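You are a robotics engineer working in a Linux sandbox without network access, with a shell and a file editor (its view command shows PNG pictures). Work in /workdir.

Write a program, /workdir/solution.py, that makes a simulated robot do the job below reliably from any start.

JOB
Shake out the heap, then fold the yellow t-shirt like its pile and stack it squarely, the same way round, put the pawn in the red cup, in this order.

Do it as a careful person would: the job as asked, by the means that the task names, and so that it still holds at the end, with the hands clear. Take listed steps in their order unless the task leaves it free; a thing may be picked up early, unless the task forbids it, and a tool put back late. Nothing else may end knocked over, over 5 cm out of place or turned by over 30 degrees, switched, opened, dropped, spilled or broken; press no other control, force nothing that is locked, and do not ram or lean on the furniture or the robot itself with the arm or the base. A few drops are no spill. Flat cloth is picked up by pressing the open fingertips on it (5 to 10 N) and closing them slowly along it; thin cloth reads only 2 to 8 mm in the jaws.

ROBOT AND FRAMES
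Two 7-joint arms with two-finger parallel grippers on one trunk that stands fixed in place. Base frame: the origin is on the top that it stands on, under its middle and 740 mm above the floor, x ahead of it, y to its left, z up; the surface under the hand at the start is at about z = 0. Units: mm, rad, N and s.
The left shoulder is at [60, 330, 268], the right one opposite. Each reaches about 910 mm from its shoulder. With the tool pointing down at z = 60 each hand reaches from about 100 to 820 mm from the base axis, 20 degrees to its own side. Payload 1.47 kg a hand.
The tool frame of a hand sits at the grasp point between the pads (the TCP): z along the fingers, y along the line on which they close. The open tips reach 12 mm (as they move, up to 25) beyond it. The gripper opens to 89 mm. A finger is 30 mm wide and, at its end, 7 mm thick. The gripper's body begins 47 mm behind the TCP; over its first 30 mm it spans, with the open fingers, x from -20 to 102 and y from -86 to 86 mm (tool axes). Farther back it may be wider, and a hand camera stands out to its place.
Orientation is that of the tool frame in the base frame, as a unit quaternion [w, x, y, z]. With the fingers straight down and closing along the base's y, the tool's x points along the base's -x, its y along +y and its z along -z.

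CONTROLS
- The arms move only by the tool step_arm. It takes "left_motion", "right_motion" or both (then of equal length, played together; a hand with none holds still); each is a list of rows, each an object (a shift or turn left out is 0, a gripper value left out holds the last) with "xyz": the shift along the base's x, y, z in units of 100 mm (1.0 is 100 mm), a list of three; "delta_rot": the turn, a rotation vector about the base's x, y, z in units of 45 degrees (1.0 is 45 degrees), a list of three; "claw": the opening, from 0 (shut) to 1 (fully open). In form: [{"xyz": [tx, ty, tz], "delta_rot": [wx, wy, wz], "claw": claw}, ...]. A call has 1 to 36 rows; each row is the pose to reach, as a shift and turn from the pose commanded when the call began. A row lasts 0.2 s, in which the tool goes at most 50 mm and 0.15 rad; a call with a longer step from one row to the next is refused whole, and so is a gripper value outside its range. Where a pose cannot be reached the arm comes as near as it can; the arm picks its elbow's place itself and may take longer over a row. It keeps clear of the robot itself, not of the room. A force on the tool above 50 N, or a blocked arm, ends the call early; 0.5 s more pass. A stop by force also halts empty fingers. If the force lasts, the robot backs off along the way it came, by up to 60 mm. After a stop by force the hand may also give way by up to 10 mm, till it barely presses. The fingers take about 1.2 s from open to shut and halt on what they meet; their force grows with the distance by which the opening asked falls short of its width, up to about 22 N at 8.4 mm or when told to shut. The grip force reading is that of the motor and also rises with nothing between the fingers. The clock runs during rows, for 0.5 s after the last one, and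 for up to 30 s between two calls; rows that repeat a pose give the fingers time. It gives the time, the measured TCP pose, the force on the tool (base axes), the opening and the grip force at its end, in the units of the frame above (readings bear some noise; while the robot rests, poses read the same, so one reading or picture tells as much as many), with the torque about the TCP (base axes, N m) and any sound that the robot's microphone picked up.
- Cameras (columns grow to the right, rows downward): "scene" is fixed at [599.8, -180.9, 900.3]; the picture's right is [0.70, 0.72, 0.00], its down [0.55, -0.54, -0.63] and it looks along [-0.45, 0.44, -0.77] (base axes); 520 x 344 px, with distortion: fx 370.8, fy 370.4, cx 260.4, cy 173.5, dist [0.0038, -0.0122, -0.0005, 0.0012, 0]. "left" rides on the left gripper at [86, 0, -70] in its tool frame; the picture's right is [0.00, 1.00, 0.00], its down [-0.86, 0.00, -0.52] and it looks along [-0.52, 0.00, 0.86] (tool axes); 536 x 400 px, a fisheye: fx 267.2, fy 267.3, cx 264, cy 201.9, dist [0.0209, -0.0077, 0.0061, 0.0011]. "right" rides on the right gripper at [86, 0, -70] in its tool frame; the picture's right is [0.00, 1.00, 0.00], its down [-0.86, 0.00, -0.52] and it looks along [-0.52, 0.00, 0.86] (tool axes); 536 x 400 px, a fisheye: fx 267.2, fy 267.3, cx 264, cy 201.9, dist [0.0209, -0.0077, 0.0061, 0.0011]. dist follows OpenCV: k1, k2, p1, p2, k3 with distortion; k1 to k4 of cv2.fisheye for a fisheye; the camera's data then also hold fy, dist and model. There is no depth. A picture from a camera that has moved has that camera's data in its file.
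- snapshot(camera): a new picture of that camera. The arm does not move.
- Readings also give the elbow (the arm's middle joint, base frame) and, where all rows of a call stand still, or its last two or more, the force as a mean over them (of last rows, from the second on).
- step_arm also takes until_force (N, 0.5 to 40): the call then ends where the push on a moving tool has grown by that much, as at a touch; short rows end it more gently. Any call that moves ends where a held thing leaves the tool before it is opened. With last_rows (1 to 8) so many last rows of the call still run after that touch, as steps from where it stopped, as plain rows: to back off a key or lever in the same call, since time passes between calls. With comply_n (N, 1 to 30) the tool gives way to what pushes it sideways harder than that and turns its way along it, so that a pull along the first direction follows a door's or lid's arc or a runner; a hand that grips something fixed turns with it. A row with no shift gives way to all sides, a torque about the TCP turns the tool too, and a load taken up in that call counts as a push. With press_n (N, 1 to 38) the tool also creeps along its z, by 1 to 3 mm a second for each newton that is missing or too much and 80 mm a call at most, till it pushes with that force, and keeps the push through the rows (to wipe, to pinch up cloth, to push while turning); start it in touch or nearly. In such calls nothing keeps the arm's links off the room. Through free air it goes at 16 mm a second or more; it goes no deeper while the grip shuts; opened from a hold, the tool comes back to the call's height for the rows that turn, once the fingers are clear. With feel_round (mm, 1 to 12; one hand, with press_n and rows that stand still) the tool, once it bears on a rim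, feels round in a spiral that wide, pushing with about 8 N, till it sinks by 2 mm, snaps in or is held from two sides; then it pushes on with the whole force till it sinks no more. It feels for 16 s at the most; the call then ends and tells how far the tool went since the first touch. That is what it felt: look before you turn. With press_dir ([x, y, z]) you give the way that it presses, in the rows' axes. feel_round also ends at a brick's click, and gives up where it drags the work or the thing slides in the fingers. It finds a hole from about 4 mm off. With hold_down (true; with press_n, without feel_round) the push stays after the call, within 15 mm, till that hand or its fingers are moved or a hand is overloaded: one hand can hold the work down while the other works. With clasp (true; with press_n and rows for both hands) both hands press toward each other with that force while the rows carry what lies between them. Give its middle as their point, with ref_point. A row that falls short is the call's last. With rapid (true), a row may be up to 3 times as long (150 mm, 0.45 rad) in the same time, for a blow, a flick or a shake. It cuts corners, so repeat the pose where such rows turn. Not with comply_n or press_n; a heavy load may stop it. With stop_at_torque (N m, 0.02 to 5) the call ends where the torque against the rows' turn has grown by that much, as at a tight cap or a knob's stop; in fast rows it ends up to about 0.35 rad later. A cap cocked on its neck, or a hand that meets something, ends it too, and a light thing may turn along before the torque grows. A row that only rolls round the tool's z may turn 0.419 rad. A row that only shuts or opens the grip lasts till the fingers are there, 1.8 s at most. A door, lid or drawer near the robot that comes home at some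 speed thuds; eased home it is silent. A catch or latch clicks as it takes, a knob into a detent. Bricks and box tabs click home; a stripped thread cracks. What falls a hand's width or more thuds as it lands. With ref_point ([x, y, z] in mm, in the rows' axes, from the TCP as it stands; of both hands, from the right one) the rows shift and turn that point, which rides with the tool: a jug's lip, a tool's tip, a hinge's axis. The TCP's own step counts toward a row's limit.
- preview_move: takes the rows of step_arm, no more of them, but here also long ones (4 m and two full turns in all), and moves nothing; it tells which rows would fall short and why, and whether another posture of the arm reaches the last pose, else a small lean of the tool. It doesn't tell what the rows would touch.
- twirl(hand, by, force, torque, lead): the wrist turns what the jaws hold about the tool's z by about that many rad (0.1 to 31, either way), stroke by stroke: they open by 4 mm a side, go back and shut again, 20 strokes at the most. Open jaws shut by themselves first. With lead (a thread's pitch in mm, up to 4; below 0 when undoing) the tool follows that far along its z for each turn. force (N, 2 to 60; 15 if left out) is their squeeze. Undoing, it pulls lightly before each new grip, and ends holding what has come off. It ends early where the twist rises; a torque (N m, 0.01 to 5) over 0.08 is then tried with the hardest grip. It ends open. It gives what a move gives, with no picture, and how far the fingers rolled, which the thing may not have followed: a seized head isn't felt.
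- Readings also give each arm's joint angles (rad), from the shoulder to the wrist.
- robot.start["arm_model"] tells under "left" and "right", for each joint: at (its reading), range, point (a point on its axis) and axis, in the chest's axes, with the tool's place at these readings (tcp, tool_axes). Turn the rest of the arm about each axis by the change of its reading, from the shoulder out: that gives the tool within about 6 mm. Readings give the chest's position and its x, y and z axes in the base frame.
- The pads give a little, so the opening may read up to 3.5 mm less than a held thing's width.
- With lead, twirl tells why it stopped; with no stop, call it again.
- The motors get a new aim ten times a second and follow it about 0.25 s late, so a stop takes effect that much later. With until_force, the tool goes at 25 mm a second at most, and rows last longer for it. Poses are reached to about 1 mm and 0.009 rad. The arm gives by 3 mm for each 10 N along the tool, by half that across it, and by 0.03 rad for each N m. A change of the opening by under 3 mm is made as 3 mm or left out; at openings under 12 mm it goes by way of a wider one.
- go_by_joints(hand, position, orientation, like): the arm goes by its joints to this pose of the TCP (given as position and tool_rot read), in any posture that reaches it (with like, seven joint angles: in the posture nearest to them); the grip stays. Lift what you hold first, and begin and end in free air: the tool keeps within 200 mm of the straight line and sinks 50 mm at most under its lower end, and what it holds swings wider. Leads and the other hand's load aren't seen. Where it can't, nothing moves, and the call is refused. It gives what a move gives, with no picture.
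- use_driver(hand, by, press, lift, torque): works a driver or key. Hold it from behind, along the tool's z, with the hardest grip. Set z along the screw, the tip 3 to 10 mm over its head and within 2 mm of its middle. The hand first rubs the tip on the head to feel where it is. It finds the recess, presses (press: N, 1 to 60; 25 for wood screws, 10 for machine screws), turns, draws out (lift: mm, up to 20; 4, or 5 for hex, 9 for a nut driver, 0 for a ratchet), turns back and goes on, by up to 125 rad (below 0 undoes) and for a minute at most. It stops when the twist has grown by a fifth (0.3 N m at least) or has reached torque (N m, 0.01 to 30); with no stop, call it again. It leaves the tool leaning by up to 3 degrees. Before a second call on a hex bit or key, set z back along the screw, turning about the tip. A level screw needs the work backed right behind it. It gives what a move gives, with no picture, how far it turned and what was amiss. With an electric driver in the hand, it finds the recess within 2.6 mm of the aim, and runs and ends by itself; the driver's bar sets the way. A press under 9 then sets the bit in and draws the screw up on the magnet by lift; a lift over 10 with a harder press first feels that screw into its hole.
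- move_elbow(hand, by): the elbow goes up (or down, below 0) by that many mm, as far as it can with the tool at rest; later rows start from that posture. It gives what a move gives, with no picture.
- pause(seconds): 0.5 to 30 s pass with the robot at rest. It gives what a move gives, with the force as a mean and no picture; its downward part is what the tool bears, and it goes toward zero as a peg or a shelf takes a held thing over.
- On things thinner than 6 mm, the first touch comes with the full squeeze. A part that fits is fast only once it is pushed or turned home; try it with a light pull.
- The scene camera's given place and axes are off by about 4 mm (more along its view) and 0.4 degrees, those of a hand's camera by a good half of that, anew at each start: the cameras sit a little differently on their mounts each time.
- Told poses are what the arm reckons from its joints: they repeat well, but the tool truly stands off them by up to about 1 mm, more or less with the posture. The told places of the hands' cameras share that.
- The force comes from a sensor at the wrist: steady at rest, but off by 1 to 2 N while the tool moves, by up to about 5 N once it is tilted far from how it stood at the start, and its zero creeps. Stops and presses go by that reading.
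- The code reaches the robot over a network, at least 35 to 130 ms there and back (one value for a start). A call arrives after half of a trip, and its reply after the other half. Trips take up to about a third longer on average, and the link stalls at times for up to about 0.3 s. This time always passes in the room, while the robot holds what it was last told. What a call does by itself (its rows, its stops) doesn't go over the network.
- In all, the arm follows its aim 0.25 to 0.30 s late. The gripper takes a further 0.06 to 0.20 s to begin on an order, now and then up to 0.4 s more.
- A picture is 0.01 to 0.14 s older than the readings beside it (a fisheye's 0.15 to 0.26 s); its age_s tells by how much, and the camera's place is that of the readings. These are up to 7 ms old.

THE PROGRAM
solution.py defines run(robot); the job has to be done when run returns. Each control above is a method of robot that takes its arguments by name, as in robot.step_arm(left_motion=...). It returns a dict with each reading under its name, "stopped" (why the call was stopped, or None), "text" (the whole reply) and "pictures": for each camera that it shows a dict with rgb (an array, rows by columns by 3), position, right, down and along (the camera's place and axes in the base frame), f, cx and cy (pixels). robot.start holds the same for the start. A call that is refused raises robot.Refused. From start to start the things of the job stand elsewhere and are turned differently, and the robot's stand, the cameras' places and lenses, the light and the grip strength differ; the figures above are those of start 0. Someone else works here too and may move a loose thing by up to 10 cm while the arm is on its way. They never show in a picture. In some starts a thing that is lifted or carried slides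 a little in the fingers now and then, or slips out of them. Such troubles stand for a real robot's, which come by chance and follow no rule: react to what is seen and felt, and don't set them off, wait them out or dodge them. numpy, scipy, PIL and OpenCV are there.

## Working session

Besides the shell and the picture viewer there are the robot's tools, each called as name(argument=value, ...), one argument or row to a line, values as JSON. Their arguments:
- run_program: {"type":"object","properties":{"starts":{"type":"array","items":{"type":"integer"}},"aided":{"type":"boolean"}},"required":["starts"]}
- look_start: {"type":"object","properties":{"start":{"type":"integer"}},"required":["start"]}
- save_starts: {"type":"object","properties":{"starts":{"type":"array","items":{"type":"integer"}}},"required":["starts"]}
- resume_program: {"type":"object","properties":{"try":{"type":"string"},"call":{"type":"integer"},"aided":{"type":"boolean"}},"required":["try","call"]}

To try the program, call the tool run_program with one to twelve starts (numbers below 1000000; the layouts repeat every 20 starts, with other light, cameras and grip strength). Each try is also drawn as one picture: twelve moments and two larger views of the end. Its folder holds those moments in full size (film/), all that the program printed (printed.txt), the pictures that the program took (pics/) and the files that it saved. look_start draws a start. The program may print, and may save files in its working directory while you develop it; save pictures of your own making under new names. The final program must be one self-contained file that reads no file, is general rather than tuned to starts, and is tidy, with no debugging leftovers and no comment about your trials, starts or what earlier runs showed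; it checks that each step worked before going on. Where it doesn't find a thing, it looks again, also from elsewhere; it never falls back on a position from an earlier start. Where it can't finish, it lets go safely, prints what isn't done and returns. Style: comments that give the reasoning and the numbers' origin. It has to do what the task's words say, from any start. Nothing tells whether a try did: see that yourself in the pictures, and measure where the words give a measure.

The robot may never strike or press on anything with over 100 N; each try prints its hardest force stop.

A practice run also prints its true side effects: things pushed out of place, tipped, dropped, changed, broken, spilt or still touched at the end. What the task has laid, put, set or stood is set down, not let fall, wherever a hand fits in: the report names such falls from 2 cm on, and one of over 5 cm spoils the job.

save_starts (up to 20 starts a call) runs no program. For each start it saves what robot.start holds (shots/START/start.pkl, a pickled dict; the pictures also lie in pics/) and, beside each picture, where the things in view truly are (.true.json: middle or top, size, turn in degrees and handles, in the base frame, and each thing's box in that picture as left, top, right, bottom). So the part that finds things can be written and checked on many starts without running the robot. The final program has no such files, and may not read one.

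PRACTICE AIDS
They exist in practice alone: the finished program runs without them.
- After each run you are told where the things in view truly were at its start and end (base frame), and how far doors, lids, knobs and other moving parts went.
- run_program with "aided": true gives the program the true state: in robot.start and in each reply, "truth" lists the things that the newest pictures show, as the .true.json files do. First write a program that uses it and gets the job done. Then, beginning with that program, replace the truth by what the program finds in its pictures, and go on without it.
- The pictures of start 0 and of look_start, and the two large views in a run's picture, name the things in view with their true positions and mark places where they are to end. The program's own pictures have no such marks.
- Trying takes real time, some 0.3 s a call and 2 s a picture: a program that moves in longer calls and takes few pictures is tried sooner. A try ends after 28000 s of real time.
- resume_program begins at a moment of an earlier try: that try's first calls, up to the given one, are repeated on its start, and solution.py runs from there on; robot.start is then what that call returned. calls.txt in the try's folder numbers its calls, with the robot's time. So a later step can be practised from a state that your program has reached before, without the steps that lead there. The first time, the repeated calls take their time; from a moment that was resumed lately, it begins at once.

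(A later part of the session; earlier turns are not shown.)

View /workdir/view/j.png

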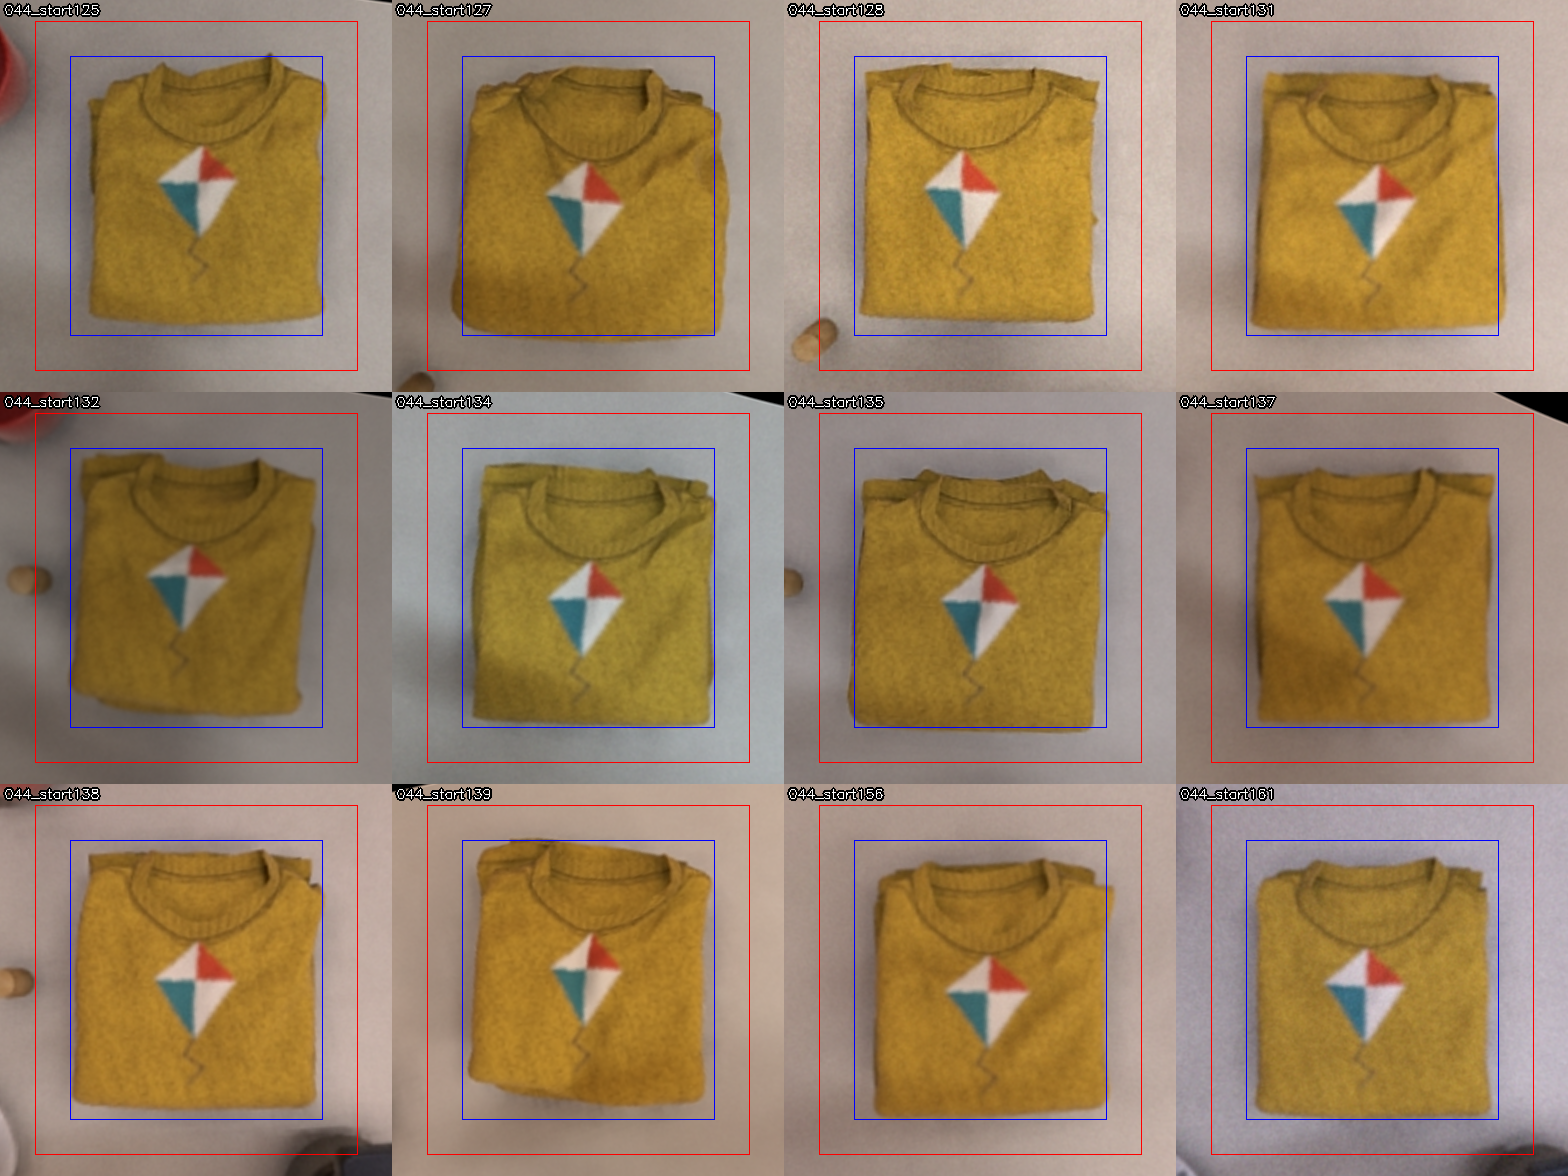

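```bash
cd /workdir && sed -n 420,900p solution.py
```

```text
def morph(mask, operation, size):
    width = 2 * int(size / CELL / 2) + 1
    disc = cv2.getStructuringElement(cv2.MORPH_ELLIPSE, (width, width))
    return cv2.morphologyEx(mask.astype(np.uint8), operation, disc) > 0


def blobs(mask, least=0.0):
    """The connected parts of at least that many square mm, largest first."""
    labels, _ = ndimage.label(mask)
    areas = np.bincount(labels.ravel())[1:] * CELL ** 2
    return [labels == index + 1 for index in np.argsort(-areas) if areas[index] >= least]


def area(mask):
    return mask.sum() * CELL ** 2


def outside_by(mask):
    """Distance from the mask's outline, negative within it."""
    return (ndimage.distance_transform_edt(~mask) - ndimage.distance_transform_edt(mask)) * CELL


def middle_of(mask):
    """The point that lies deepest within the mask."""
    return GRID.reshape(-1, 2)[np.argmin(outside_by(mask))]


def along_edges(corners, spacing=12.0):
    return np.vstack([np.linspace(a, b, max(2, int(norm(b - a) / spacing)), endpoint=False)
                      for a, b in zip(corners[:-1], corners[1:])])


# The lines that a flat shirt's outline follows; not at the sleeves, which lie as they fall.
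FLAT_OUTLINE = np.vstack([along_edges(BODY[3:8]), along_edges(np.vstack([BODY[-2:], BODY[:2]]))])


class View:
    """A hand camera's picture, redrawn from straight above on the plane at height z."""

    def __init__(self, picture, z=4.0):
        self.picture, self.z, self.eye = picture, z, np.array(picture['position'], float)
        usable = np.zeros(picture['rgb'].shape[:2], np.uint8)
        cv2.circle(usable, (int(picture['cx']), int(picture['cy'])), 285, 1, -1)
        cv2.fillPoly(usable, [BLIND], 0)
        usable[:2] = usable[:, :2] = usable[:, -2:] = 0
        pixels = project(picture, np.dstack([GRID, np.full(GRID.shape[:2], z)])).astype(np.float32)
        self.seen = cv2.remap(usable, pixels, None, cv2.INTER_NEAREST) > 0
        smooth = cv2.GaussianBlur(picture['rgb'].astype(np.float32), (0, 0), 0.7)
        rgb = cv2.remap(smooth, pixels, None, cv2.INTER_LINEAR) + 1
        # The pale table sets the white, which takes out the light and the camera's colour cast.
        around = rgb[self.seen & near(self.eye, 450)]
        table = around[(around[:, 2] > 0.55 * around[:, 0]) & (around[:, 0] > 0.7 * around[:, 1])
                       & (around.min(1) > 50)]
        self.rgb = rgb / np.median(table if len(table) else rgb.reshape(-1, 3), 0)
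        r, g, b = np.moveaxis(self.rgb, 2, 0)
        # The cloth has g/r 0.8 and b/r 0.3; the limits lie halfway to the table and to red.
        self.yellow = self.seen & (b < 0.62 * r) & (g > 0.62 * r) & (g < r) & (r > 0.12)
        self.red = self.seen & (g < 0.55 * r) & (b < 0.6 * r) & (r > 0.2)
        self.teal = self.seen & (g > 1.3 * r) & (b > g) & (g > 0.15)
        self.wood = (self.seen & (b > 0.38 * r) & (b < 0.78 * r) & (b < 0.88 * g)
                     & (g > 0.65 * r) & (g < 0.97 * r) & (r > 0.2))
        self.pale = self.seen & (np.abs(g / r - 1) < 0.2) & (np.abs(b / r - 1) < 0.3) & (r > 0.3)

    def is_cloth(self, patch):
        """Taken as a whole, the shirts have (g - b) / r near 0.48; wood and orange paint stay under 0.33."""
        r, g, b = np.median(self.rgb[patch], 0)
        return g - b > 0.39 * r

    def shows_all(self, patch):
        return self.seen[morph(patch, cv2.MORPH_DILATE, 8)].all()

    def cast(self, points, z):
        """Where points at height z show in this view."""
        return self.eye[:2] + (points - self.eye[:2]) * (self.eye[2] - self.z) / (self.eye[2] - z)

    def kites(self):
        """A frame for each whole kite print: its middle, and the way to the collar."""
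        found = []
        for spot in blobs(self.teal, 120):
            teal = GRID[spot].mean(0)
            red = self.red & near(teal, 50)
            if area(spot) < 1200 and 100 < area(red) < 1000 and self.yellow[near(teal, 70)].mean() > 0.45:
                red = GRID[red].mean(0)
                found.append(Frame((teal + red) / 2, wrap(heading(red - teal) + KITE_SLANT)))
        return found


def fit_outline(mask, outline):
    """The frame that lays the outline's points best on the mask's edge, and their misses."""
    field, middle = outside_by(mask), GRID[mask].mean(0)

    def misses(guess):
        return sample(field, Frame(guess, guess[2]).at(*outline.T))

    guesses = [[*(middle - back * unit(angle)), angle] for angle in range(0, 360, 10) for back in (140, 165, 190)]
    guesses.sort(key=lambda guess: np.abs(misses(guess)).mean())
    fits = [optimize.least_squares(misses, guess, loss='soft_l1', f_scale=3, x_scale=[1, 1, 0.3])
            for guess in guesses[:8]]
    best = min(fits, key=lambda fit: fit.cost)
    return Frame(best.x, wrap(best.x[2])), np.abs(best.fun)


def box_around(mask, angle):
    """The frame of the smallest box round the mask, turned nearest to `angle`, and its size."""
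    points = GRID[mask]
    turn = cv2.minAreaRect(points.astype(np.float32))[2]
    frame = Frame((0, 0), angle + wrap(turn - angle, 45))
    low, high = frame.local(points).min(0), frame.local(points).max(0)
    return Frame(frame.at(*(low + high) / 2), frame.angle), high - low + CELL


def extent(frame, mask, u=None, v=None, band=10.0):
    """Where the mask begins and ends on the line at that u or at that v."""
    local = frame.local(GRID[mask])
    across = 0 if v is None else 1
    line = local[np.abs(local[:, across] - (u if v is None else v)) < band, 1 - across]
    if not len(line):
        raise Setback('the cloth is not where it was left')
    return line.min(), line.max()


def far_wall(view):
    """The x at which the pale table ends ahead of the robot."""
    band = np.abs(GRID[0, :, 1] - view.eye[1]) < 250
    table = GRID[view.pale[:, band].mean(1) > 0.3, 0, 0]
    if not len(table):
        raise Setback('the table cannot be made out')
    return table.max()


def left_edge(view):
    """The y at which the table ends on the left, for a view at its height; -inf if that does not show.

    The wall there is as pale as the table, but the shaded gap between them is darker by 20 % or more
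    within 8 mm, all along a straight line. On the table no such line reaches 4 %.
    """
    rows = (GRID[:, 0, 0] > 150) & (GRID[:, 0, 0] < 600)
    light, seen = view.rgb[rows].mean(2), morph(view.seen, cv2.MORPH_ERODE, 12)[rows, 2:-2]
    drops = np.median(seen * (1 - light[:, 4:] / light[:, :-4]), axis=0)
    y = GRID[0, 2:-2, 1]
    return min(y[(drops > 0.15) & (y > view.eye[1])], default=-np.inf)


def room_beside(view, shirt, wall):
    """The distance of each place from the nearest thing on the table other than the shirt."""
    return outside_by(morph(view.seen & ~view.pale & ~shirt & (GRID[..., 0] < wall - 10), cv2.MORPH_OPEN, 20))


def height_from(sightings):
    """The height at which the rays of two (view, point in it) meet best."""
    (one, a), (other, b) = sightings
    slope_a, slope_b = ((view.eye[:2] - point) / (view.eye[2] - view.z) for view, point in sightings)
    apart = (a + slope_a * (other.z - one.z)) - b
    closing = slope_a - slope_b
    return other.z - apart @ closing / (closing @ closing)


def box_corners(frame, half):
    return frame.at(half[0] * np.array([-1, 1, 1, -1]), half[1] * np.array([-1, -1, 1, 1]))


def folded_in(view):
    """All yellow cloth, and the kite of a folded shirt: the nearest with cloth all round it (or None)."""
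    cloth = ndimage.binary_fill_holes(view.yellow)
    kites = [kite for kite in view.kites() if cloth[hull_region(box_corners(kite, (65, 75)))].mean() > 0.97]
    return cloth, min(kites, key=lambda kite: norm(kite.origin - view.eye[:2]), default=None)


def fit_folded(mask, kite):
    """The frame and size of a folded shirt, from its kite and the straight parts of its outline."""
    field = outside_by(mask)
    run = np.linspace(-1, 1, 12)
    one = np.ones_like(run)

    def misses(guess):
        frame, half_u, half_v = Frame(guess, guess[2]), guess[3] / 2, guess[4] / 2
        # Both sides, the fold, and the back of the neck, which lies 10 mm under the collar's tips.
        u = np.r_[half_u * one, -half_u * one, 0.6 * half_u * run, 25 * run]
        v = np.r_[0.65 * half_v * run, 0.65 * half_v * run, -half_v * one, (half_v - 10) * one]
        return np.r_[sample(field, frame.at(u, v)), 3 * frame.local(kite.origin)[0]]

    best = optimize.least_squares(misses, [*kite.origin, kite.angle, 170, 190], loss='soft_l1', f_scale=2).x
    return Frame(best, best[2]), best[3:]


def tip_at(mask, point):
    """A point on the cloth's edge, and the way from there into the cloth."""
    inward = GRID[mask & near(point, 45)].mean(0) - point
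    return point, inward / norm(inward)


def tips_of(mask):
    """The cloth's tips, those that stick out farthest and are most pointed first."""
    points = GRID[mask & ~morph(mask, cv2.MORPH_ERODE, 4)]
    cover = cv2.GaussianBlur(mask.astype(np.float32), (0, 0), 15 / CELL)
    score = np.linalg.norm(points - GRID[mask].mean(0), axis=1) - 300 * sample(cover, points)
    tips = []
    for point in points[np.argsort(-score)]:
        if all(norm(point - other) > 60 for other, _ in tips):
            tips.append(tip_at(mask, point))
    return tips


def straight_edges(mask, length, slack):
    """Straight stretches of the outline that run from one corner to the next, the clearest first.

    Each is a frame at its middle, with v pointing into the cloth, and its length and flaws in mm.
    """
    contours, _ = cv2.findContours(mask.astype(np.uint8), cv2.RETR_EXTERNAL, cv2.CHAIN_APPROX_NONE)
    ring = max(contours, key=len)[:, 0, ::-1] * CELL + GRID[0, 0]
    ring = ndimage.gaussian_filter1d(ring, 1.0, axis=0, mode='wrap')
    run = np.r_[0, np.cumsum(np.linalg.norm(np.roll(ring, -1, 0) - ring, axis=1))]
    ring = np.stack([np.interp(np.arange(0, run[-1], 2.0), run[:-1], axis) for axis in ring.T], 1)
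    back, ahead = np.roll(ring, 10, 0) - ring, np.roll(ring, -10, 0) - ring      # 20 mm each way
    turn = wrap(np.degrees(np.arctan2(*ahead.T[::-1]) - np.arctan2(*-back.T[::-1])))
    hand = np.sign(turn.sum())      # which way round the outline runs
    turn *= hand
    corners = np.flatnonzero((turn > 35) & (turn == ndimage.maximum_filter1d(turn, 15, mode='wrap')))
    found = []
    for first in corners:
        for last in corners:
            span = norm(ring[last] - ring[first])
            if abs(span - length) < slack:
                frame = Frame((ring[first] + ring[last]) / 2, wrap(heading(ring[last] - ring[first]) + 90 * hand))
                bow = frame.local(np.roll(ring, -first, 0)[:(last - first) % len(ring)])[:, 1]
                bluntness = np.maximum(0, 80 - turn[[first, last]]).sum() / 10
                found.append((frame, span, 2 * bow.std() + bluntness + 0.2 * abs(span - length)))
    return sorted(found, key=lambda edge: edge[2])


def farthest(mask, score):
    """The cloth's tip at which a function of the place is greatest."""
    points = GRID[mask]
    return tip_at(mask, points[np.argmax(score(points))])


def trailing(view, jaws):
    """How far yellow cloth shows behind the line between two hands."""
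    local = jaws.local(GRID[morph(view.yellow, cv2.MORPH_OPEN, 6) & near(jaws.origin, 130)])
    return -local[np.abs(local[:, 0]) < 85, 1].min(initial=0)


def pawns_in(view):
    """Small wooden things that stand alone on the table, most pawn-sized first.

    Each is its middle and the way in which it points if it has fallen over, else None.
    """
    # The blurred edge of yellow cloth and the sheen on a red wall look like wood.
    large = blobs(view.yellow, 4000) + [morph(spot, cv2.MORPH_DILATE, 20) for spot in blobs(view.red, 1500)]
    free = ~morph(np.any(large + [~view.seen], axis=0), cv2.MORPH_DILATE, 12)
    found = []
    for spot in blobs(morph(view.wood & free, cv2.MORPH_OPEN, 6), 200):
        middle = GRID[spot].mean(0)
        ring = near(middle, 50) & ~near(middle, 34) & free
        solid = view.wood[near(middle, 5)].all()    # a reel's wooden end has a hole
        sharp = norm(middle - view.eye[:2]) < 0.9 * view.eye[2]
        alone = ring.any() and not spot[ring].any() and view.pale[ring].mean() > 0.7
        # Seen from above it is 24 mm across; seen aslant, up to 60 mm long.
        if solid and sharp and alone and area(spot) < 1500:
            foot = GRID[near(middle, PAWN_WIDTH / 2)]
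            upright = hull_region(np.vstack([view.cast(foot, 0), view.cast(foot, PAWN_HEIGHT)]))
            long_way = heading(np.linalg.eigh(np.cov(GRID[spot].T))[1][:, 1])
            found.append((abs(np.log(area(spot) / 600)), middle, long_way if area(spot & ~upright) > 220 else None))
    return [entry[1:] for entry in sorted(found, key=lambda entry: entry[0])]


def holds_pawn(view, cup):
    return area(morph(view.wood & near(cup, 38), cv2.MORPH_OPEN, 6)) > 120


def cups_in(view):
    """The middle of the rim of each large red thing, for a view at the rim's height."""
    found = []
    for spot in blobs(morph(view.red, cv2.MORPH_CLOSE, 8), 2500):
        if not view.shows_all(spot):
            continue
        # Only the half of the outline that faces away from the camera is sure to be the rim.
        outline = cv2.convexHull(GRID[spot].astype(np.float32))[:, 0]
        outline = along_edges(np.vstack([outline, outline[:1]]), 3.0)
        outline = outline[sample(outside_by(spot), outline) < 3]
        middle = GRID[spot].mean(0)
        away = middle - view.eye[:2]
        if norm(away) > 40:
            outline = outline[(outline - middle) @ away / norm(away) > -10]
        fit = optimize.least_squares(lambda c: np.linalg.norm(outline - c[:2], axis=1) - c[2],
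                                     [*middle, 45], loss='soft_l1').x
        if 30 < fit[2] < 65:
            found.append(fit[:2])
    return found


# ---------------------------------------------------------------- the job

# The left hand waits high up, so that the right one can work under it.
PARK = {'left': pose((570, 335), 470, 0, (30, 0)), 'right': pose((430, -400), 300, 0)}
READY = {'left': pose((400, 325), 200, 0), 'right': pose((330, 130), 200, 60)}     # on the way to the pawn
LOOKOUT = (330, 300)    # straight ahead of the left shoulder, from where its camera sees that end of the table
CLEAR = 120.0       # height at which the hands travel: over the cup, and over the pile with the shirt on it
HELD = 1.5          # two layers of cloth read 2 mm in the jaws, one layer or none less than this
GRIP_U = 64.0       # two hands hold the folded shirt this far from its middle, just within its edges
PAWN_OPENING = 64.0     # wide enough for the pawn lying lengthwise between the jaws
APART = 14.0        # hands that close together lean apart by this much, which leaves 15 mm between them


def hand_for(xy):
    """The hand whose camera serves a place."""
    return 'left' if xy[1] > 180 else 'right'


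class Job:
    def __init__(self, robot):
        self.arms = Arms(robot)
        self.pile = self.pile_size = None
        self.pile_top = 40.0    # until it is measured, a guess that only steers the camera
        self.lane = None        # y of the free stretch of table on which the shirt is worked
        self.on_pile = False    # whether the shirt may have been left on the pile
        self.picks = 0          # how often it was picked up by one point; each time takes another

    # ------------------------------------------------------------ looking

    def park(self, hand):
        if norm(self.arms.now(hand)[:3] - PARK[hand][:3]) > 40:
            self.arms.swing(hand, PARK[hand])

    def make_room(self, hand):
        """Lift both hands off the work and park the other one."""
        self.arms.rise(CLEAR)
        self.park(HANDS[hand == 'left'])

    def look(self, xy, height, plane=4.0):
        hand = hand_for(xy)
        self.make_room(hand)
        self.arms.swing(hand, self.arms.vantage(hand, xy, height))
        picture = self.arms.picture(hand)
        if hand == 'left':
            self.arms.free_y = max(self.arms.free_y, left_edge(View(picture, 0)) - MARGIN)
        return View(picture, plane)

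    def cloth_in(self, view):
        """The loose shirt: the largest patch of its yellow apart from the pile."""
        corners = box_corners(self.pile, self.pile_size / 2 + 16)    # the pile's shirts lie a little askew
        pile = hull_region(np.vstack([corners, view.cast(corners, self.pile_top)]))
        cloth = morph(view.yellow | view.teal, cv2.MORPH_CLOSE, 8) & ~pile & (GRID[..., 0] < self.arms.wall - 4)
        found = [patch for patch in blobs(morph(cloth, cv2.MORPH_OPEN, 6), 5000) if view.is_cloth(patch)]
        return ndimage.binary_fill_holes(found[0]) if found else None

    def find_shirt(self, xy=None, height=480, plane=4.0):
        """A view that shows the whole shirt from above, and the shirt in it."""
        x = self.arms.wall - 240
        spots = [(x, self.lane), (x, self.lane - 250), (x, self.lane + 250), (250, self.lane)]
        spots = spots if xy is None else [xy] + spots
        for _ in range(len(spots) + 2):
            spot = spots.pop(0)
            view = self.look(spot, height, plane)
            shirt = self.cloth_in(view)
            if shirt is not None:
                aside = norm(GRID[shirt].mean(0) - spot)
                if aside < 25 or aside < 100 and view.shows_all(shirt):
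                    return view, shirt
                spots.insert(0, GRID[shirt].mean(0))
            if not spots:
                break
            height = 480
        raise Setback('the shirt is nowhere to be seen')

    def survey(self):
        """Find the wall, the pile and the stretch of table that has room for the flat shirt."""
        arms = self.arms
        left = arms.now('left')
        if self.lane is not None:
            self.make_room('right')
        elif left[1] > 340:     # it may begin close to a wall, so it is drawn in before it turns
            drawn_in = placed(left, (max(left[0], 330), left[1] - 80))
            arms.play({'left': [(p, None) for p in np.linspace(left, drawn_in, 8)[1:]]})
        arms.swing('right', arms.vantage('right', (500, -220), 520))
        wide = View(arms.picture('right'))
        arms.wall = far_wall(wide)
        known = self.pile or folded_in(View(wide.picture, self.pile_top))[1]
        self.find_pile(None if known is None else known.origin)
        if hand_for(self.pile.origin) == 'left':
            self.look(LOOKOUT, 450)     # the left arm will need the room up to the wall
        taken = morph(wide.seen & ~wide.pale & ~morph(wide.yellow, cv2.MORPH_DILATE, 30), cv2.MORPH_OPEN, 20)
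        rooms = [outside_by(taken & (GRID[..., 0] < arms.wall - 30)),
                 outside_by(hull_region(box_corners(self.pile, self.pile_size / 2 + 8)))]
        outline = np.vstack([along_edges(BODY), along_edges(SLEEVES)])
        flat = np.vstack([outline * [part, 1] for part in (1, 0.5, 0)])    # points all over the flat shirt

        def crowding(y):
            # A finger at the shirt's edge needs 30 mm, and other people's things get 55 if there is
            # room. Of equally free lanes, the one in which both arms work at ease.
            others, pile = (sample(room, Frame((arms.wall - LENGTH - 30, y), 0).at(*flat.T)).min() for room in rooms)
            return max(0.0, 30 - min(others, pile)) + 0.3 * max(0.0, 55 - others) + 0.05 * abs(y + 150)

        self.lane = float(min(range(-330, 101, 5), key=crowding))

    def true_up_camera(self):
        """Measure how the camera sits on its mount, which shifts what it sees by up to 8 mm.

        Turned about plumb it must see the shirt at the same place; the error alone turns with it.
        """
        arms = self.arms
        view, shirt = self.find_shirt()
        hand = min(HANDS, key=lambda hand: norm(arms.now(hand)[:3] - view.eye))
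        poses = {angle: orbited(arms.now(hand), view.eye[:2], angle) for angle in (150, -150, 120, -120, 90, -90)}
        angle = min(poses, key=lambda angle: arms.strain(hand, poses[angle]))
        if arms.strain(hand, poses[angle]) > 0:
            return
        arms.swing(hand, poses[angle])
        turned = View(arms.picture(hand))
        again = self.cloth_in(turned)
        if again is not None and view.shows_all(shirt) and turned.shows_all(again):
            error = complex(*(GRID[shirt].mean(0) - GRID[again].mean(0))) / (1 - complex(*unit(angle)))
            if abs(error) < 14:     # or else the shirt was moved meanwhile
                tilt = np.array([-error.imag, error.real, 0]) / view.eye[2]
                arms.mount[hand] = arms.mount.get(hand, 0) + np.array([view.picture[axis] @ tilt for axis in AXES])

    def find_pile(self, xy):
        """Measure the pile from straight above, and the first time also its height."""
        arms = self.arms
        spots = [(330, 120), (330, 300), (220, 0), (450, -50), (300, -300)]
        spots = spots if xy is None else [xy] + spots
        for _ in range(len(spots) + 1):
            spot = spots.pop(0)
            above = self.look(spot, 380, self.pile_top)
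            cloth, kite = folded_in(above)
            # Once the pile is known, a kite far from its place is that of the loose shirt.
            if kite is not None and (self.pile is None or norm(kite.origin - self.pile.origin) < 140):
                if norm(kite.origin - spot) < 50:
                    break
                spots.insert(0, kite.origin)
            spots = spots or [spot]
        else:
            self.on_pile = self.pile is not None    # the loose shirt may hide it
            raise Setback('the pile of yellow t-shirts is nowhere to be seen')
        if self.pile is None:
            # A second picture with the hand merely shifted: the error in the camera's mount cancels.
            hand = hand_for(spot)
            moves = [shifted(arms.now(hand), 110 * unit(angle)) for angle in (-90, 90, 0, 180)]
            arms.go({hand: min(moves, key=lambda p: arms.strain(hand, p))})
            aside = View(arms.picture(hand), self.pile_top)
            again = folded_in(aside)[1]
            if again is None:
                raise Setback('the pile of yellow t-shirts cannot be measured')
            self.pile_top = float(np.clip(height_from([(aside, again.origin), (above, kite.origin)]), 15, 120))
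            cloth, better = folded_in(View(above.picture, self.pile_top))
            kite = better or kite
        self.pile, self.pile_size = fit_folded(cloth, kite)
        arms.free_y = max(arms.free_y, box_corners(self.pile, self.pile_size / 2)[:, 1].max())

    # ------------------------------------------------------------ gripping cloth

    def pinch(self, grips, opening=30.0, press=7.0, floor=4.0, curl=0.0):
        """Pinch up the cloth's edge with each of {hand: (pose, inward)}; tell whether all hold.

        The inner finger presses on the cloth at the pose and stays there, while the outer one
        sweeps the edge up against it. `curl` tips the hand further inward as it shuts, which keeps
        the outer finger on the table when the inner one rests on many layers.
        """
        arms = self.arms
        starts = {}
        for hand, (p, inward) in grips.items():
            tilt, sideways = np.sin(np.radians([abs(p[4:] @ inward), norm(p[4:] - inward * (p[4:] @ inward))]))
            starts[hand] = placed(p, p[:2] - inward * opening / 2,
                                  floor + 0.8 * FINGER * sideways + (opening / 2 + 7) * tilt)
            arms.swing(hand, placed(starts[hand], z=floor + CLEAR))
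        arms.go({hand: [shifted(p, up=10), p] for hand, p in starts.items()}, step=[35, 10], opening=opening)
        if any(norm(arms.now(hand)[:2] - p[:2]) > 10 for hand, p in starts.items()):
            raise Setback('the cloth is out of reach')
        thick = curl or floor > 10
        if thick:
            arms.go({hand: arms.now(hand) for hand in grips}, hold=2, press_n=press)
        paths = {}
        for hand, (p, inward) in grips.items():
            sink = opening / 2 * np.sin(np.radians(p[4:] @ inward))
            stroke = np.r_[inward * opening / 2, -sink, 0, curl * inward]
            # The press goes no deeper while the jaws shut, so the first rows give it time.
            gaps = [opening] * (0 if thick else 2) + [*np.linspace(opening, 13, int(opening / 9)), 0, 0]
            paths[hand] = [(arms.now(hand) + stroke * (1 - gap / opening), gap) for gap in gaps]
        arms.play(paths, press_n=press)
```

```bash
cd /workdir && sed -n 900,1300p solution.py
```

```text
        arms.play(paths, press_n=press)
        if any(arms.gap(hand) > 10 for hand in grips):    # a row that fell short ended the call
            arms.go({hand: arms.now(hand) for hand in grips}, opening=0, hold=1)
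        return all(arms.gap(hand) > HELD for hand in grips)

    def pinch_edge(self, grips_at, floor=4.0):
        """Pinch with the grips that a function gives for a depth; if any is empty, go deeper and harder."""
        for depth, press, curl in ((22, 7, 0), (32, 9, 10)):
            grips = grips_at(depth)
            if self.pinch(grips, depth + 8, press, floor, curl):
                return depth
            self.release({hand: -inward for hand, (_, inward) in grips.items()}, sweep=8)
            self.arms.rise(CLEAR, list(grips))
        raise Setback('the cloth could not be pinched')

    def pinch_tip(self, hand, tip, inward):
        """Pinch a tip of the cloth, a little aslant if the wall or the arm's reach asks for it."""
        options = []
        for turn in (0, 20, -20, 40, -40):
            cost, p = self.arms.stance(hand, [tip + 15 * inward], heading(inward) + turn)
            options.append((cost + abs(turn), p, unit(heading(inward) + turn)))
        _, p, way = cheapest(options)
        self.pinch_edge(lambda depth: {hand: (placed(p, tip + depth * inward), way)})

    def release(self, ways, sweep=20.0, up=3.0):
        """Open {hand: way} and stroke the pinched edge flat along that way, then back off upward."""
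        goals = {}
        for hand, way in ways.items():
            p = self.arms.now(hand)
            # A hand tilted along its jaws lifts as it opens, so that the lower finger does not dig in.
            lift = 15 * np.sin(np.radians(abs(p[4:] @ way)))
            goals[hand] = [shifted(p, up=lift), shifted(p, sweep * way, up + 2 * lift),
                           shifted(p, 0.6 * sweep * way, 60 + 2 * lift)]
        self.arms.go(goals, step=[10, 12, 40], opening=30)

    def check_held(self, hands):
        if any(self.arms.gap(hand) < 0.8 for hand in hands):
            raise Setback('the shirt slipped out of the fingers')

    def shake(self, hands):
        """Three brisk bobs of 70 mm down from where the hands stand, which loosen the folds."""
        high = {hand: self.arms.now(hand) for hand in hands}
        self.arms.play({hand: [(shifted(p, up=-70), None), (p, None)] * 3 + [(p, None)] * 2
                        for hand, p in high.items()}, rapid=True)
        self.check_held(hands)

    def put_down(self):
        """After a setback: set whatever is held down on the free table, and lift the hands off."""
        arms = self.arms
        holding = [hand for hand in HANDS if arms.opening[hand] == 0 and arms.gap(hand) > 0.5]
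        with suppress(Setback):     # whatever happens here, the hands still have to open
            arms.rise(CLEAR, [hand for hand in HANDS if hand not in holding])
            if holding and (self.on_pile or max(arms.now(hand)[2] for hand in holding) > 60):
                if len(holding) == 1:
                    self.park(HANDS[holding[0] == 'left'])
                way = np.array([arms.wall - 200, self.lane]) - np.mean([arms.now(hand)[:2] for hand in holding], 0)
                high = {hand: placed(arms.now(hand), z=max(230, arms.now(hand)[2])) for hand in holding}
                route = [{hand: shifted(p, part * way) for hand, p in high.items()} for part in (0, 0.3, 0.6, 1)]
                route.append({hand: placed(p, z=50) for hand, p in route[-1].items()})
                arms.go(in_turn(*map(arms.eased, route)), step=35)
                arms.go({hand: placed(arms.now(hand), z=12) for hand in holding}, step=10, until_force=4)
                self.on_pile = False
        with suppress(Setback):
            arms.go({hand: arms.now(hand) for hand in HANDS}, opening=40, hold=2)
            arms.rise(CLEAR)

    def persist(self, step, times, seconds):
        """Try a step until it works; returns None, or what went wrong the last time."""
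        end, knocks = self.arms.reading['time_s'] + seconds, 0
        for _ in range(times):
            try:
                return step()
            except Setback as setback:
                trouble = str(setback)
                knocks += isinstance(setback, Knock)
                self.put_down()
            if self.arms.reading['time_s'] > end or knocks == 2:    # a third go would knock again
                break
        return trouble

    # ------------------------------------------------------------ shaking out and spreading

    def both(self, x, z, half, yaws):
        """The hands to either side of the lane, leaning in toward the cloth between them."""
        return self.arms.eased({hand: pose((x, self.lane + SIDE[hand] * half), z, yaws[hand], (0, -15 * SIDE[hand]))
                                for hand in HANDS}, unit(0))

    def hang_taut(self, z, half, most, step, yaws):
        """Lift the shirt by both hands, pull it taut and shake it; returns half the hands' distance."""
        arms = self.arms
        x = arms.wall - 250
        arms.go(in_turn({hand: shifted(arms.now(hand), up=80) for hand in HANDS}, self.both(x, z, half, yaws)), hold=2)
        self.check_held(HANDS)
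        slack = arms.force('right')[1] - arms.force('left')[1]
        # Step by step, because the force reads true only at rest; 2 N in the cloth is taut.
        while half < most:
            half += step
            arms.go(self.both(x, z, half, yaws), hold=1)
            self.check_held(HANDS)
            if arms.force('right')[1] - arms.force('left')[1] - slack > 4:
                half -= 0.8 * step
                arms.go(self.both(x, z, half, yaws))
                break
        self.shake(HANDS)
        return half

    def pick_up(self, shirt):
        """Take the shirt by one point with the right hand; tell whether that was a tip.

        A cuff serves best, then any tip. Every third time it is the top layer in the middle, which
        parts two layers that would be pinched together at their edges.
        """
        cuffs = [(edge.at(25, 0), edge.v) for edge, _, flaws in straight_edges(shirt, CUFF, 25)[:1] if flaws < 10]
        tips = cuffs + tips_of(shirt)[:2] * 2
        turn, self.picks = self.picks % 3, self.picks + 1
        if turn < 2:
            self.pinch_tip('right', *tips[turn])
        else:
            self.pinch_top(middle_of(shirt), 8)
        return turn < 2

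    def pinch_top(self, xy, floor):
        self.make_room('right')
        closing = self.arms.azimuth('right', xy) + 90      # which leaves the hand free to lean outward
        p = self.arms.stance('right', [xy], closing)[1]
        if not self.pinch({'right': (p, unit(closing))}, opening=45, floor=floor):
            raise Setback('the cloth could not be pinched')

    def take_off_pile(self):
        """Take a shirt that was badly laid by its middle, be that on the pile or beside it."""
        beside = self.cloth_in(self.look((self.pile.origin + [self.arms.wall - 200, self.lane]) / 2, 480))
        self.on_pile = False    # if the pinch comes up empty, it is not there
        if beside is not None and area(beside) > 18000:     # half of the folded shirt
            self.pinch_top(middle_of(beside), 12)
        else:
            self.pinch_top(self.pile.origin, self.pile_top + 22)

    def draw_out(self):
        """Shake the shirt from the right hand and lay it across the lane, still holding it.

        What hangs lowest from any point is a corner or a sleeve. Returns that end and its distance.
        """
        arms = self.arms
        x, yaw = arms.wall - 155, np.clip(arms.now('right')[3], -90, 110)
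        hang = arms.eased({'right': pose((x - 50, self.lane + 50), 520, yaw)})
        arms.go(in_turn(arms.eased({'right': shifted(arms.now('right'), up=150)}), hang))
        self.shake(['right'])
        # The longest way across the shirt is 430 mm: at that height the lowest end meets the table.
        arms.go(in_turn(arms.eased({'right': pose((x, self.lane + 175), 430, yaw)}),
                        arms.eased({'right': pose((x, self.lane - 240), 15, yaw)})), step=[45, 40])
        self.check_held(['right'])
        arms.swing('left', arms.vantage('left', (x - 30, self.lane + 120), 380))
        rope = self.cloth_in(View(arms.picture('left')))
        if rope is None:
            raise Setback('the shirt is not where it was laid')
        grip = arms.now('right')[:2]
        end, inward = farthest(rope, lambda points: np.linalg.norm(points - grip, axis=1))
        return end, inward, norm(end - grip)

    def lay_by_ends(self, by_tip):
        """From one grip of the right hand to two tips that lie far apart, and a lay by these."""
        end, inward, length = self.draw_out()
        if length < 335 or not by_tip:      # the grip is not at a true tip, but this end is one
            self.release({'right': unit(-90)})
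            self.make_room('right')
            self.pinch_tip('right', end, inward)
            end, inward, length = self.draw_out()
        self.pinch_tip('left', end, inward)
        return self.lay_by_tips(length / 2 - 20)

    def lay_by_tips(self, half):
        """Hang the shirt by the two held tips and lay it down away from the robot."""
        arms = self.arms
        yaws = {'left': np.clip(arms.now('left')[3], -170, 70), 'right': np.clip(arms.now('right')[3], -110, 110)}
        half = self.hang_taut(410, half, 230, 9, yaws)
        # About 280 mm hang below the hands; coming down at 45 degrees lays them without slack.
        arms.go(in_turn(self.both(arms.wall - 400, 280, half, yaws), self.both(arms.wall - 110, 20, half, yaws)),
                step=[45, 40])
        self.check_held(HANDS)
        ends = [arms.now(hand)[:2] for hand in HANDS]
        self.release({hand: unit(90 * SIDE[hand]) for hand in HANDS})
        return ends

    def lay_by_sleeves(self, shirt, ends):
        """After a lay by a sleeve and the opposite hem corner, lay the shirt by both sleeves.

        The other sleeve then lies farthest from the line between the two, and nearer to the corner.
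        """
        apex = farthest(shirt, lambda points: -points[:, 0])
        side = 1 if norm(ends[0] - apex[0]) > norm(ends[1] - apex[0]) else -1
        sleeve = farthest(shirt, lambda points: side * points[:, 1] + 0.3 * points[:, 0])
        tips = dict(zip(HANDS, (sleeve, apex)[::side]))
        self.park('right')
        for hand in HANDS:
            self.pinch_tip(hand, *tips[hand])
        return self.lay_by_tips(max(150, norm(sleeve[0] - apex[0]) / 2 - 20))

    def hem_grips(self, hem, span):
        """Half the distance of the grips at a hem, the yaws for a hem across the lane, and the grips for a depth."""
        arms = self.arms
        across = Frame(hem.origin, hem.angle if abs(hem.angle) < 115 else wrap(hem.angle + 180))
        half = min(span / 2 - 12, HALF_WIDTH - 16)
        # Both cameras stand out to the right, unless the right wrist cannot turn that far.
        facing = across.angle - 90 - arms.azimuth('right', across.at(-half, 0)) < -145
        yaws = {'left': -90, 'right': 90 if facing else -90}
        leans = {'left': -15 * facing * across.u, 'right': np.zeros(2)}

        def grips_at(depth):
            return {hand: (arms.eased({hand: pose(across.at(SIDE[hand] * half, 0) + depth * hem.v, 0,
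                                                  across.angle + yaws[hand], leans[hand])}, across.u)[hand], hem.v)
                    for hand in HANDS}

        return half, yaws, grips_at

    def hems_in(self, shirt, room):
        """Edges that look like the hem and that both hands reach, without ends that lie against other things."""
        hems = []
        for hem, span, flaws in straight_edges(shirt, 2 * HALF_WIDTH - 10, 26):
            u = np.linspace(-span / 2, span / 2, 60)
            free = u[sample(room, hem.at(u, 5)) > FINGER + 5]    # the grips lie another 12 mm farther in
            if flaws < 16 and len(free) > 45:
                hem, span = Frame(hem.at((free[0] + free[-1]) / 2, 0), hem.angle), free[-1] - free[0]
                if all(self.arms.strain(hand, p) < 15 for hand, (p, _) in self.hem_grips(hem, span)[2](22).items()):
                    hems.append((hem, span))
        return hems

    def take_hem(self, hem, span):
        half, yaws, grips_at = self.hem_grips(hem, span)
        self.park('right')
        self.pinch_edge(grips_at)
        return half, yaws

    def lay_by_hem(self, hem, span):
        """Hang the shirt by its hem corners and lay it toward the robot, with the collar at the wall."""
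        arms = self.arms
        half, yaws = self.take_hem(hem, span)
        half = self.hang_taut(400, half - 3, HALF_WIDTH - 17, 4, yaws)
        arms.go(self.both(arms.wall - 45, LENGTH + 5, half, yaws), hold=2)
        arms.go(self.both(arms.wall - 10 - LENGTH, 12, half, yaws), step=40)
        self.check_held(HANDS)
        self.release({hand: unit(180) for hand in HANDS})

    def lay_aside(self, hem, span):
        """Give the hem a quarter turn and lay it down, so that the hands can swap corners.

        The left hand leaves its corner near the robot, where the right one takes it next.
        """
        arms = self.arms
        half, yaws = self.take_hem(hem, span)

        def station(y, z, angle):
            frame = Frame((arms.wall - 250, self.lane + y), angle)
            # The wrists lean apart, or the left one would meet the right forearm.
            return arms.eased({hand: pose(frame.at(SIDE[hand] * half, 0), z, angle + yaws[hand],
                                          -SIDE[hand] * (6 * frame.u + 10 * unit(90))) for hand in HANDS})

        # Straight down at first, which heaps up the rest; then the last 150 mm are laid flat.
        lifted = {hand: shifted(arms.now(hand), up=80) for hand in HANDS}
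        arms.go(in_turn(lifted, station(0, 350, 0), station(0, 350, 40), station(-15, 330, 80),
                        station(-15, 160, 80), station(130, 12, 80)), step=40)
        self.check_held(HANDS)
        self.release({hand: unit(80) for hand in HANDS})

    def spread(self):
        """Shake the shirt out and leave it flat, face down, with the collar away from the robot.

        Returns its frame, its outline and the room beside it.
        """
        ends, laid_by = None, []
        if self.on_pile:
            self.take_off_pile()
            ends, laid_by = self.lay_by_ends(False), ['tips']
            self.find_pile(self.pile.origin)
        for _ in range(12):
            view, shirt = self.find_shirt()
            body, misses = fit_outline(shirt, FLAT_OUTLINE)
            room = room_beside(view, shirt, self.arms.wall)
            hems = self.hems_in(shirt, room)
            face_up = area((view.teal | view.red) & shirt) > 150
            if laid_by[-1:] == ['hem'] and not face_up and misses.mean() < 4.8 and misses.max() < 26:
                return body, shirt, room
            if laid_by[-1:] == ['hem'] and face_up and misses.mean() < 9 and hems:
                self.lay_aside(*hems[0])
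                laid_by.append('aside')
            elif hems and laid_by and laid_by[-1] != 'hem':
                self.lay_by_hem(*hems[0])
                laid_by.append('hem')
            elif laid_by[-1:] == ['tips'] and laid_by[-3:] != ['tips'] * 3 and area(shirt) > 0.55 * FLAT_AREA:
                ends = self.lay_by_sleeves(shirt, ends)
                laid_by.append('tips')
            else:
                ends, laid_by = self.lay_by_ends(self.pick_up(shirt)), ['tips']
        raise Setback('the shirt does not come to lie flat')

    # ------------------------------------------------------------ folding

    def fold_in(self, body, shirt, side, v, line, height=14.0, drift=0.0):
        """Turn one side's edge, taken at v, over the line u = `line`; let go at that height and at v + `drift`."""
        arms = self.arms
        inward = -side * body.u
        edge = side * extent(body, shirt, v=v, band=12)[side > 0]
        if edge < line + 22:
            return
        p = arms.stance('right', [body.at(side * edge, v), body.at(0, v + drift)], heading(inward))[1]
        depth = self.pinch_edge(lambda depth: {'right': (placed(p, body.at(side * (edge - depth), v)), inward)})
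        start = arms.now('right')
        first, last = side * body.local(start)[0], 2 * line - (edge - depth)
        radius = (first - last) / 2
        # Over an arc a little flatter than a half circle, so that the rest is never dragged.
        arc = [placed(start, body.at(side * (last + radius * (1 + np.cos(turn))), v + drift * turn / np.pi),
                      6 + 0.9 * radius * np.sin(turn) + (height - 6) * turn / np.pi)
               for turn in np.radians([35, 70, 105, 140, 180])]
        arms.go({'right': arc}, step=22)
        self.release({'right': inward}, sweep=15 if v > ARMPIT else 30, up=8 if v > ARMPIT else 3)

    def tighten(self, body, side, v, edge, excess):
        """Draw a flap further in where its fold bulges: a pinch from above takes only the flap."""
        arms = self.arms
        inward = -side * body.u
        p = arms.stance('right', [body.at(side * (edge - 32), v)], heading(inward))[1]
        # The pinch itself takes the fold in by 10 mm; beyond that, it follows the flap at half the pace.
        if self.pinch({'right': (p, inward)}, opening=24, press=4, floor=8) and excess > 12:
            arms.go({'right': shifted(arms.now('right'), 2 * (excess - 10) * inward, 8)}, step=10)
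        self.release({'right': inward}, sweep=4)

    def fold_sides(self, body, shirt, room):
        """Fold both sides onto the back, to the pile's width; returns the strip."""
        half = self.pile_size[0] / 2 + 6    # the pile's rounded edges make it look narrower than it is
        middle = body.at(0, LENGTH / 2)
        # The lower part goes first, which keeps the hem's corners clean. It is taken as near to the
        # hem as the outer finger, 15 mm beyond the edge, finds room.
        for side in (1, -1):
            free = [v for v in (55, 70, 85)
                    if sample(room, body.at(side * HALF_WIDTH, v + FINGER * np.arange(-1, 2))).min() > 22]
            self.fold_in(body, shirt, side, min(free, default=100), half - 3)
        shirt = self.find_shirt(middle, 430, 8)[1]
        # A sleeve is taken at its thickest, and the second one comes to lie on the first. Drawn 20 mm
        # toward the collar, it pulls at the armpit as much as at the shoulder, so the fold runs straight.
        # The collar's front lies about 4 mm left of the outline's middle, and these folds follow it.
        for side, height in ((1, 18), (-1, 30)):
            self.fold_in(body, shirt, side, 275, half - 2 + 4 * side, height, drift=20)
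        # Between the two grips the folds bulge by about 10 mm; pulling at so little only pleats the back.
        allowed = 14
        for _ in range(4):
            shirt = self.find_shirt(middle, 430, 8)[1]
            widest = {side: max((side * extent(body, shirt, v=v, band=12)[side > 0], v) for v in range(30, 331, 20))
                      for side in (1, -1)}
            if max(widest.values())[0] < half + allowed:
                return shirt
            for side, (edge, v) in widest.items():
                if edge > half + 30:
                    self.fold_in(body, shirt, side, v, half - 7, height=24)
                elif edge >= half + allowed:
                    self.tighten(body, side, v, edge, edge - half)
        raise Setback('the sides do not stay folded')

    def pair(self, frame, v, z, tilt=0.0, half=GRIP_U, apart=APART):
        """Both hands on a folded shirt, with the jaws along it and both cameras to the right."""
        return {hand: pose(frame.at(SIDE[hand] * half, v), z, frame.angle - 90,
                           tilt * frame.v - SIDE[hand] * apart * frame.u) for hand in HANDS}

    def eased_pair(self, frame, v, z, tilt, half):
        """The same, as near to that tilt as walls and reach allow; each hand may also lean out further."""
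        options = []
        for trial in range(-84, 37, 4):
            leans = [(1.5 * more, self.pair(frame, v, z, trial, half, APART + more)) for more in (0, 8, 16)]
            best = {hand: cheapest((cost + 3 * self.arms.strain(hand, poses[hand]), poses[hand])
                                   for cost, poses in leans) for hand in HANDS}
            options.append((abs(trial - tilt) + sum(cost for cost, _ in best.values()),
                            {hand: p for hand, (_, p) in best.items()}))
        return cheapest(options)[1]

    def fold_up(self, body, shirt):
        """Carry the hem up to the shoulders; returns roughly where the folded shirt then lies."""
        arms = self.arms
        # The line from the middle of the hem to that of the shoulders, so that the one comes onto the other.
        low, high = (body.at(np.mean(extent(body, shirt, v=v, band=25)), v) for v in (45, 300))
        strip = Frame(low, heading(high - low))
        collar = extent(strip, shirt, u=0, band=GRIP_U)[1]
        hem = {hand: extent(strip, shirt, u=SIDE[hand] * GRIP_U)[0] for hand in HANDS}
        depth = self.pinch_edge(lambda depth: {hand: (self.pair(strip, hem[hand] + depth, 0)[hand], strip.v)
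                                               for hand in HANDS[::-1]}, floor=8)
        # The hem is to end 30 mm short of the collar's tips: it gains 20 mm when the shirt is turned
        # over, and must still lie under the jaws. What the jaws hold falls forward as they open.
        goal = collar - 30 - depth
        starts = {hand: arms.now(hand) for hand in HANDS}
        radius = {hand: (goal - strip.local(p)[1]) / 2 for hand, p in starts.items()}
        # The fingers come to point ahead, which keeps the hands off the wall.
        arc = [arms.eased({hand: p + np.r_[strip.v * radius[hand] * (1 - np.cos(turn)),
                                           0.85 * radius[hand] * np.sin(turn) + 14 * turn / np.pi,
                                           0, 24 * strip.v * turn / np.pi]
                           for hand, p in starts.items()}, strip.v)
               for turn in np.radians([30, 60, 90, 120, 150, 180])]
        arms.go(in_turn(*arc), step=35)
        self.check_held(HANDS)
        self.release({hand: strip.v for hand in HANDS}, sweep=30, up=-8)
        return Frame(strip.at(0, collar - LENGTH / 4), strip.angle)

    def measure_folded(self, guess):
        """The frame and outline of the folded shirt on the table, which must be of the pile's size."""
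        shirt = self.find_shirt(guess.origin, 370, 12)[1]
```

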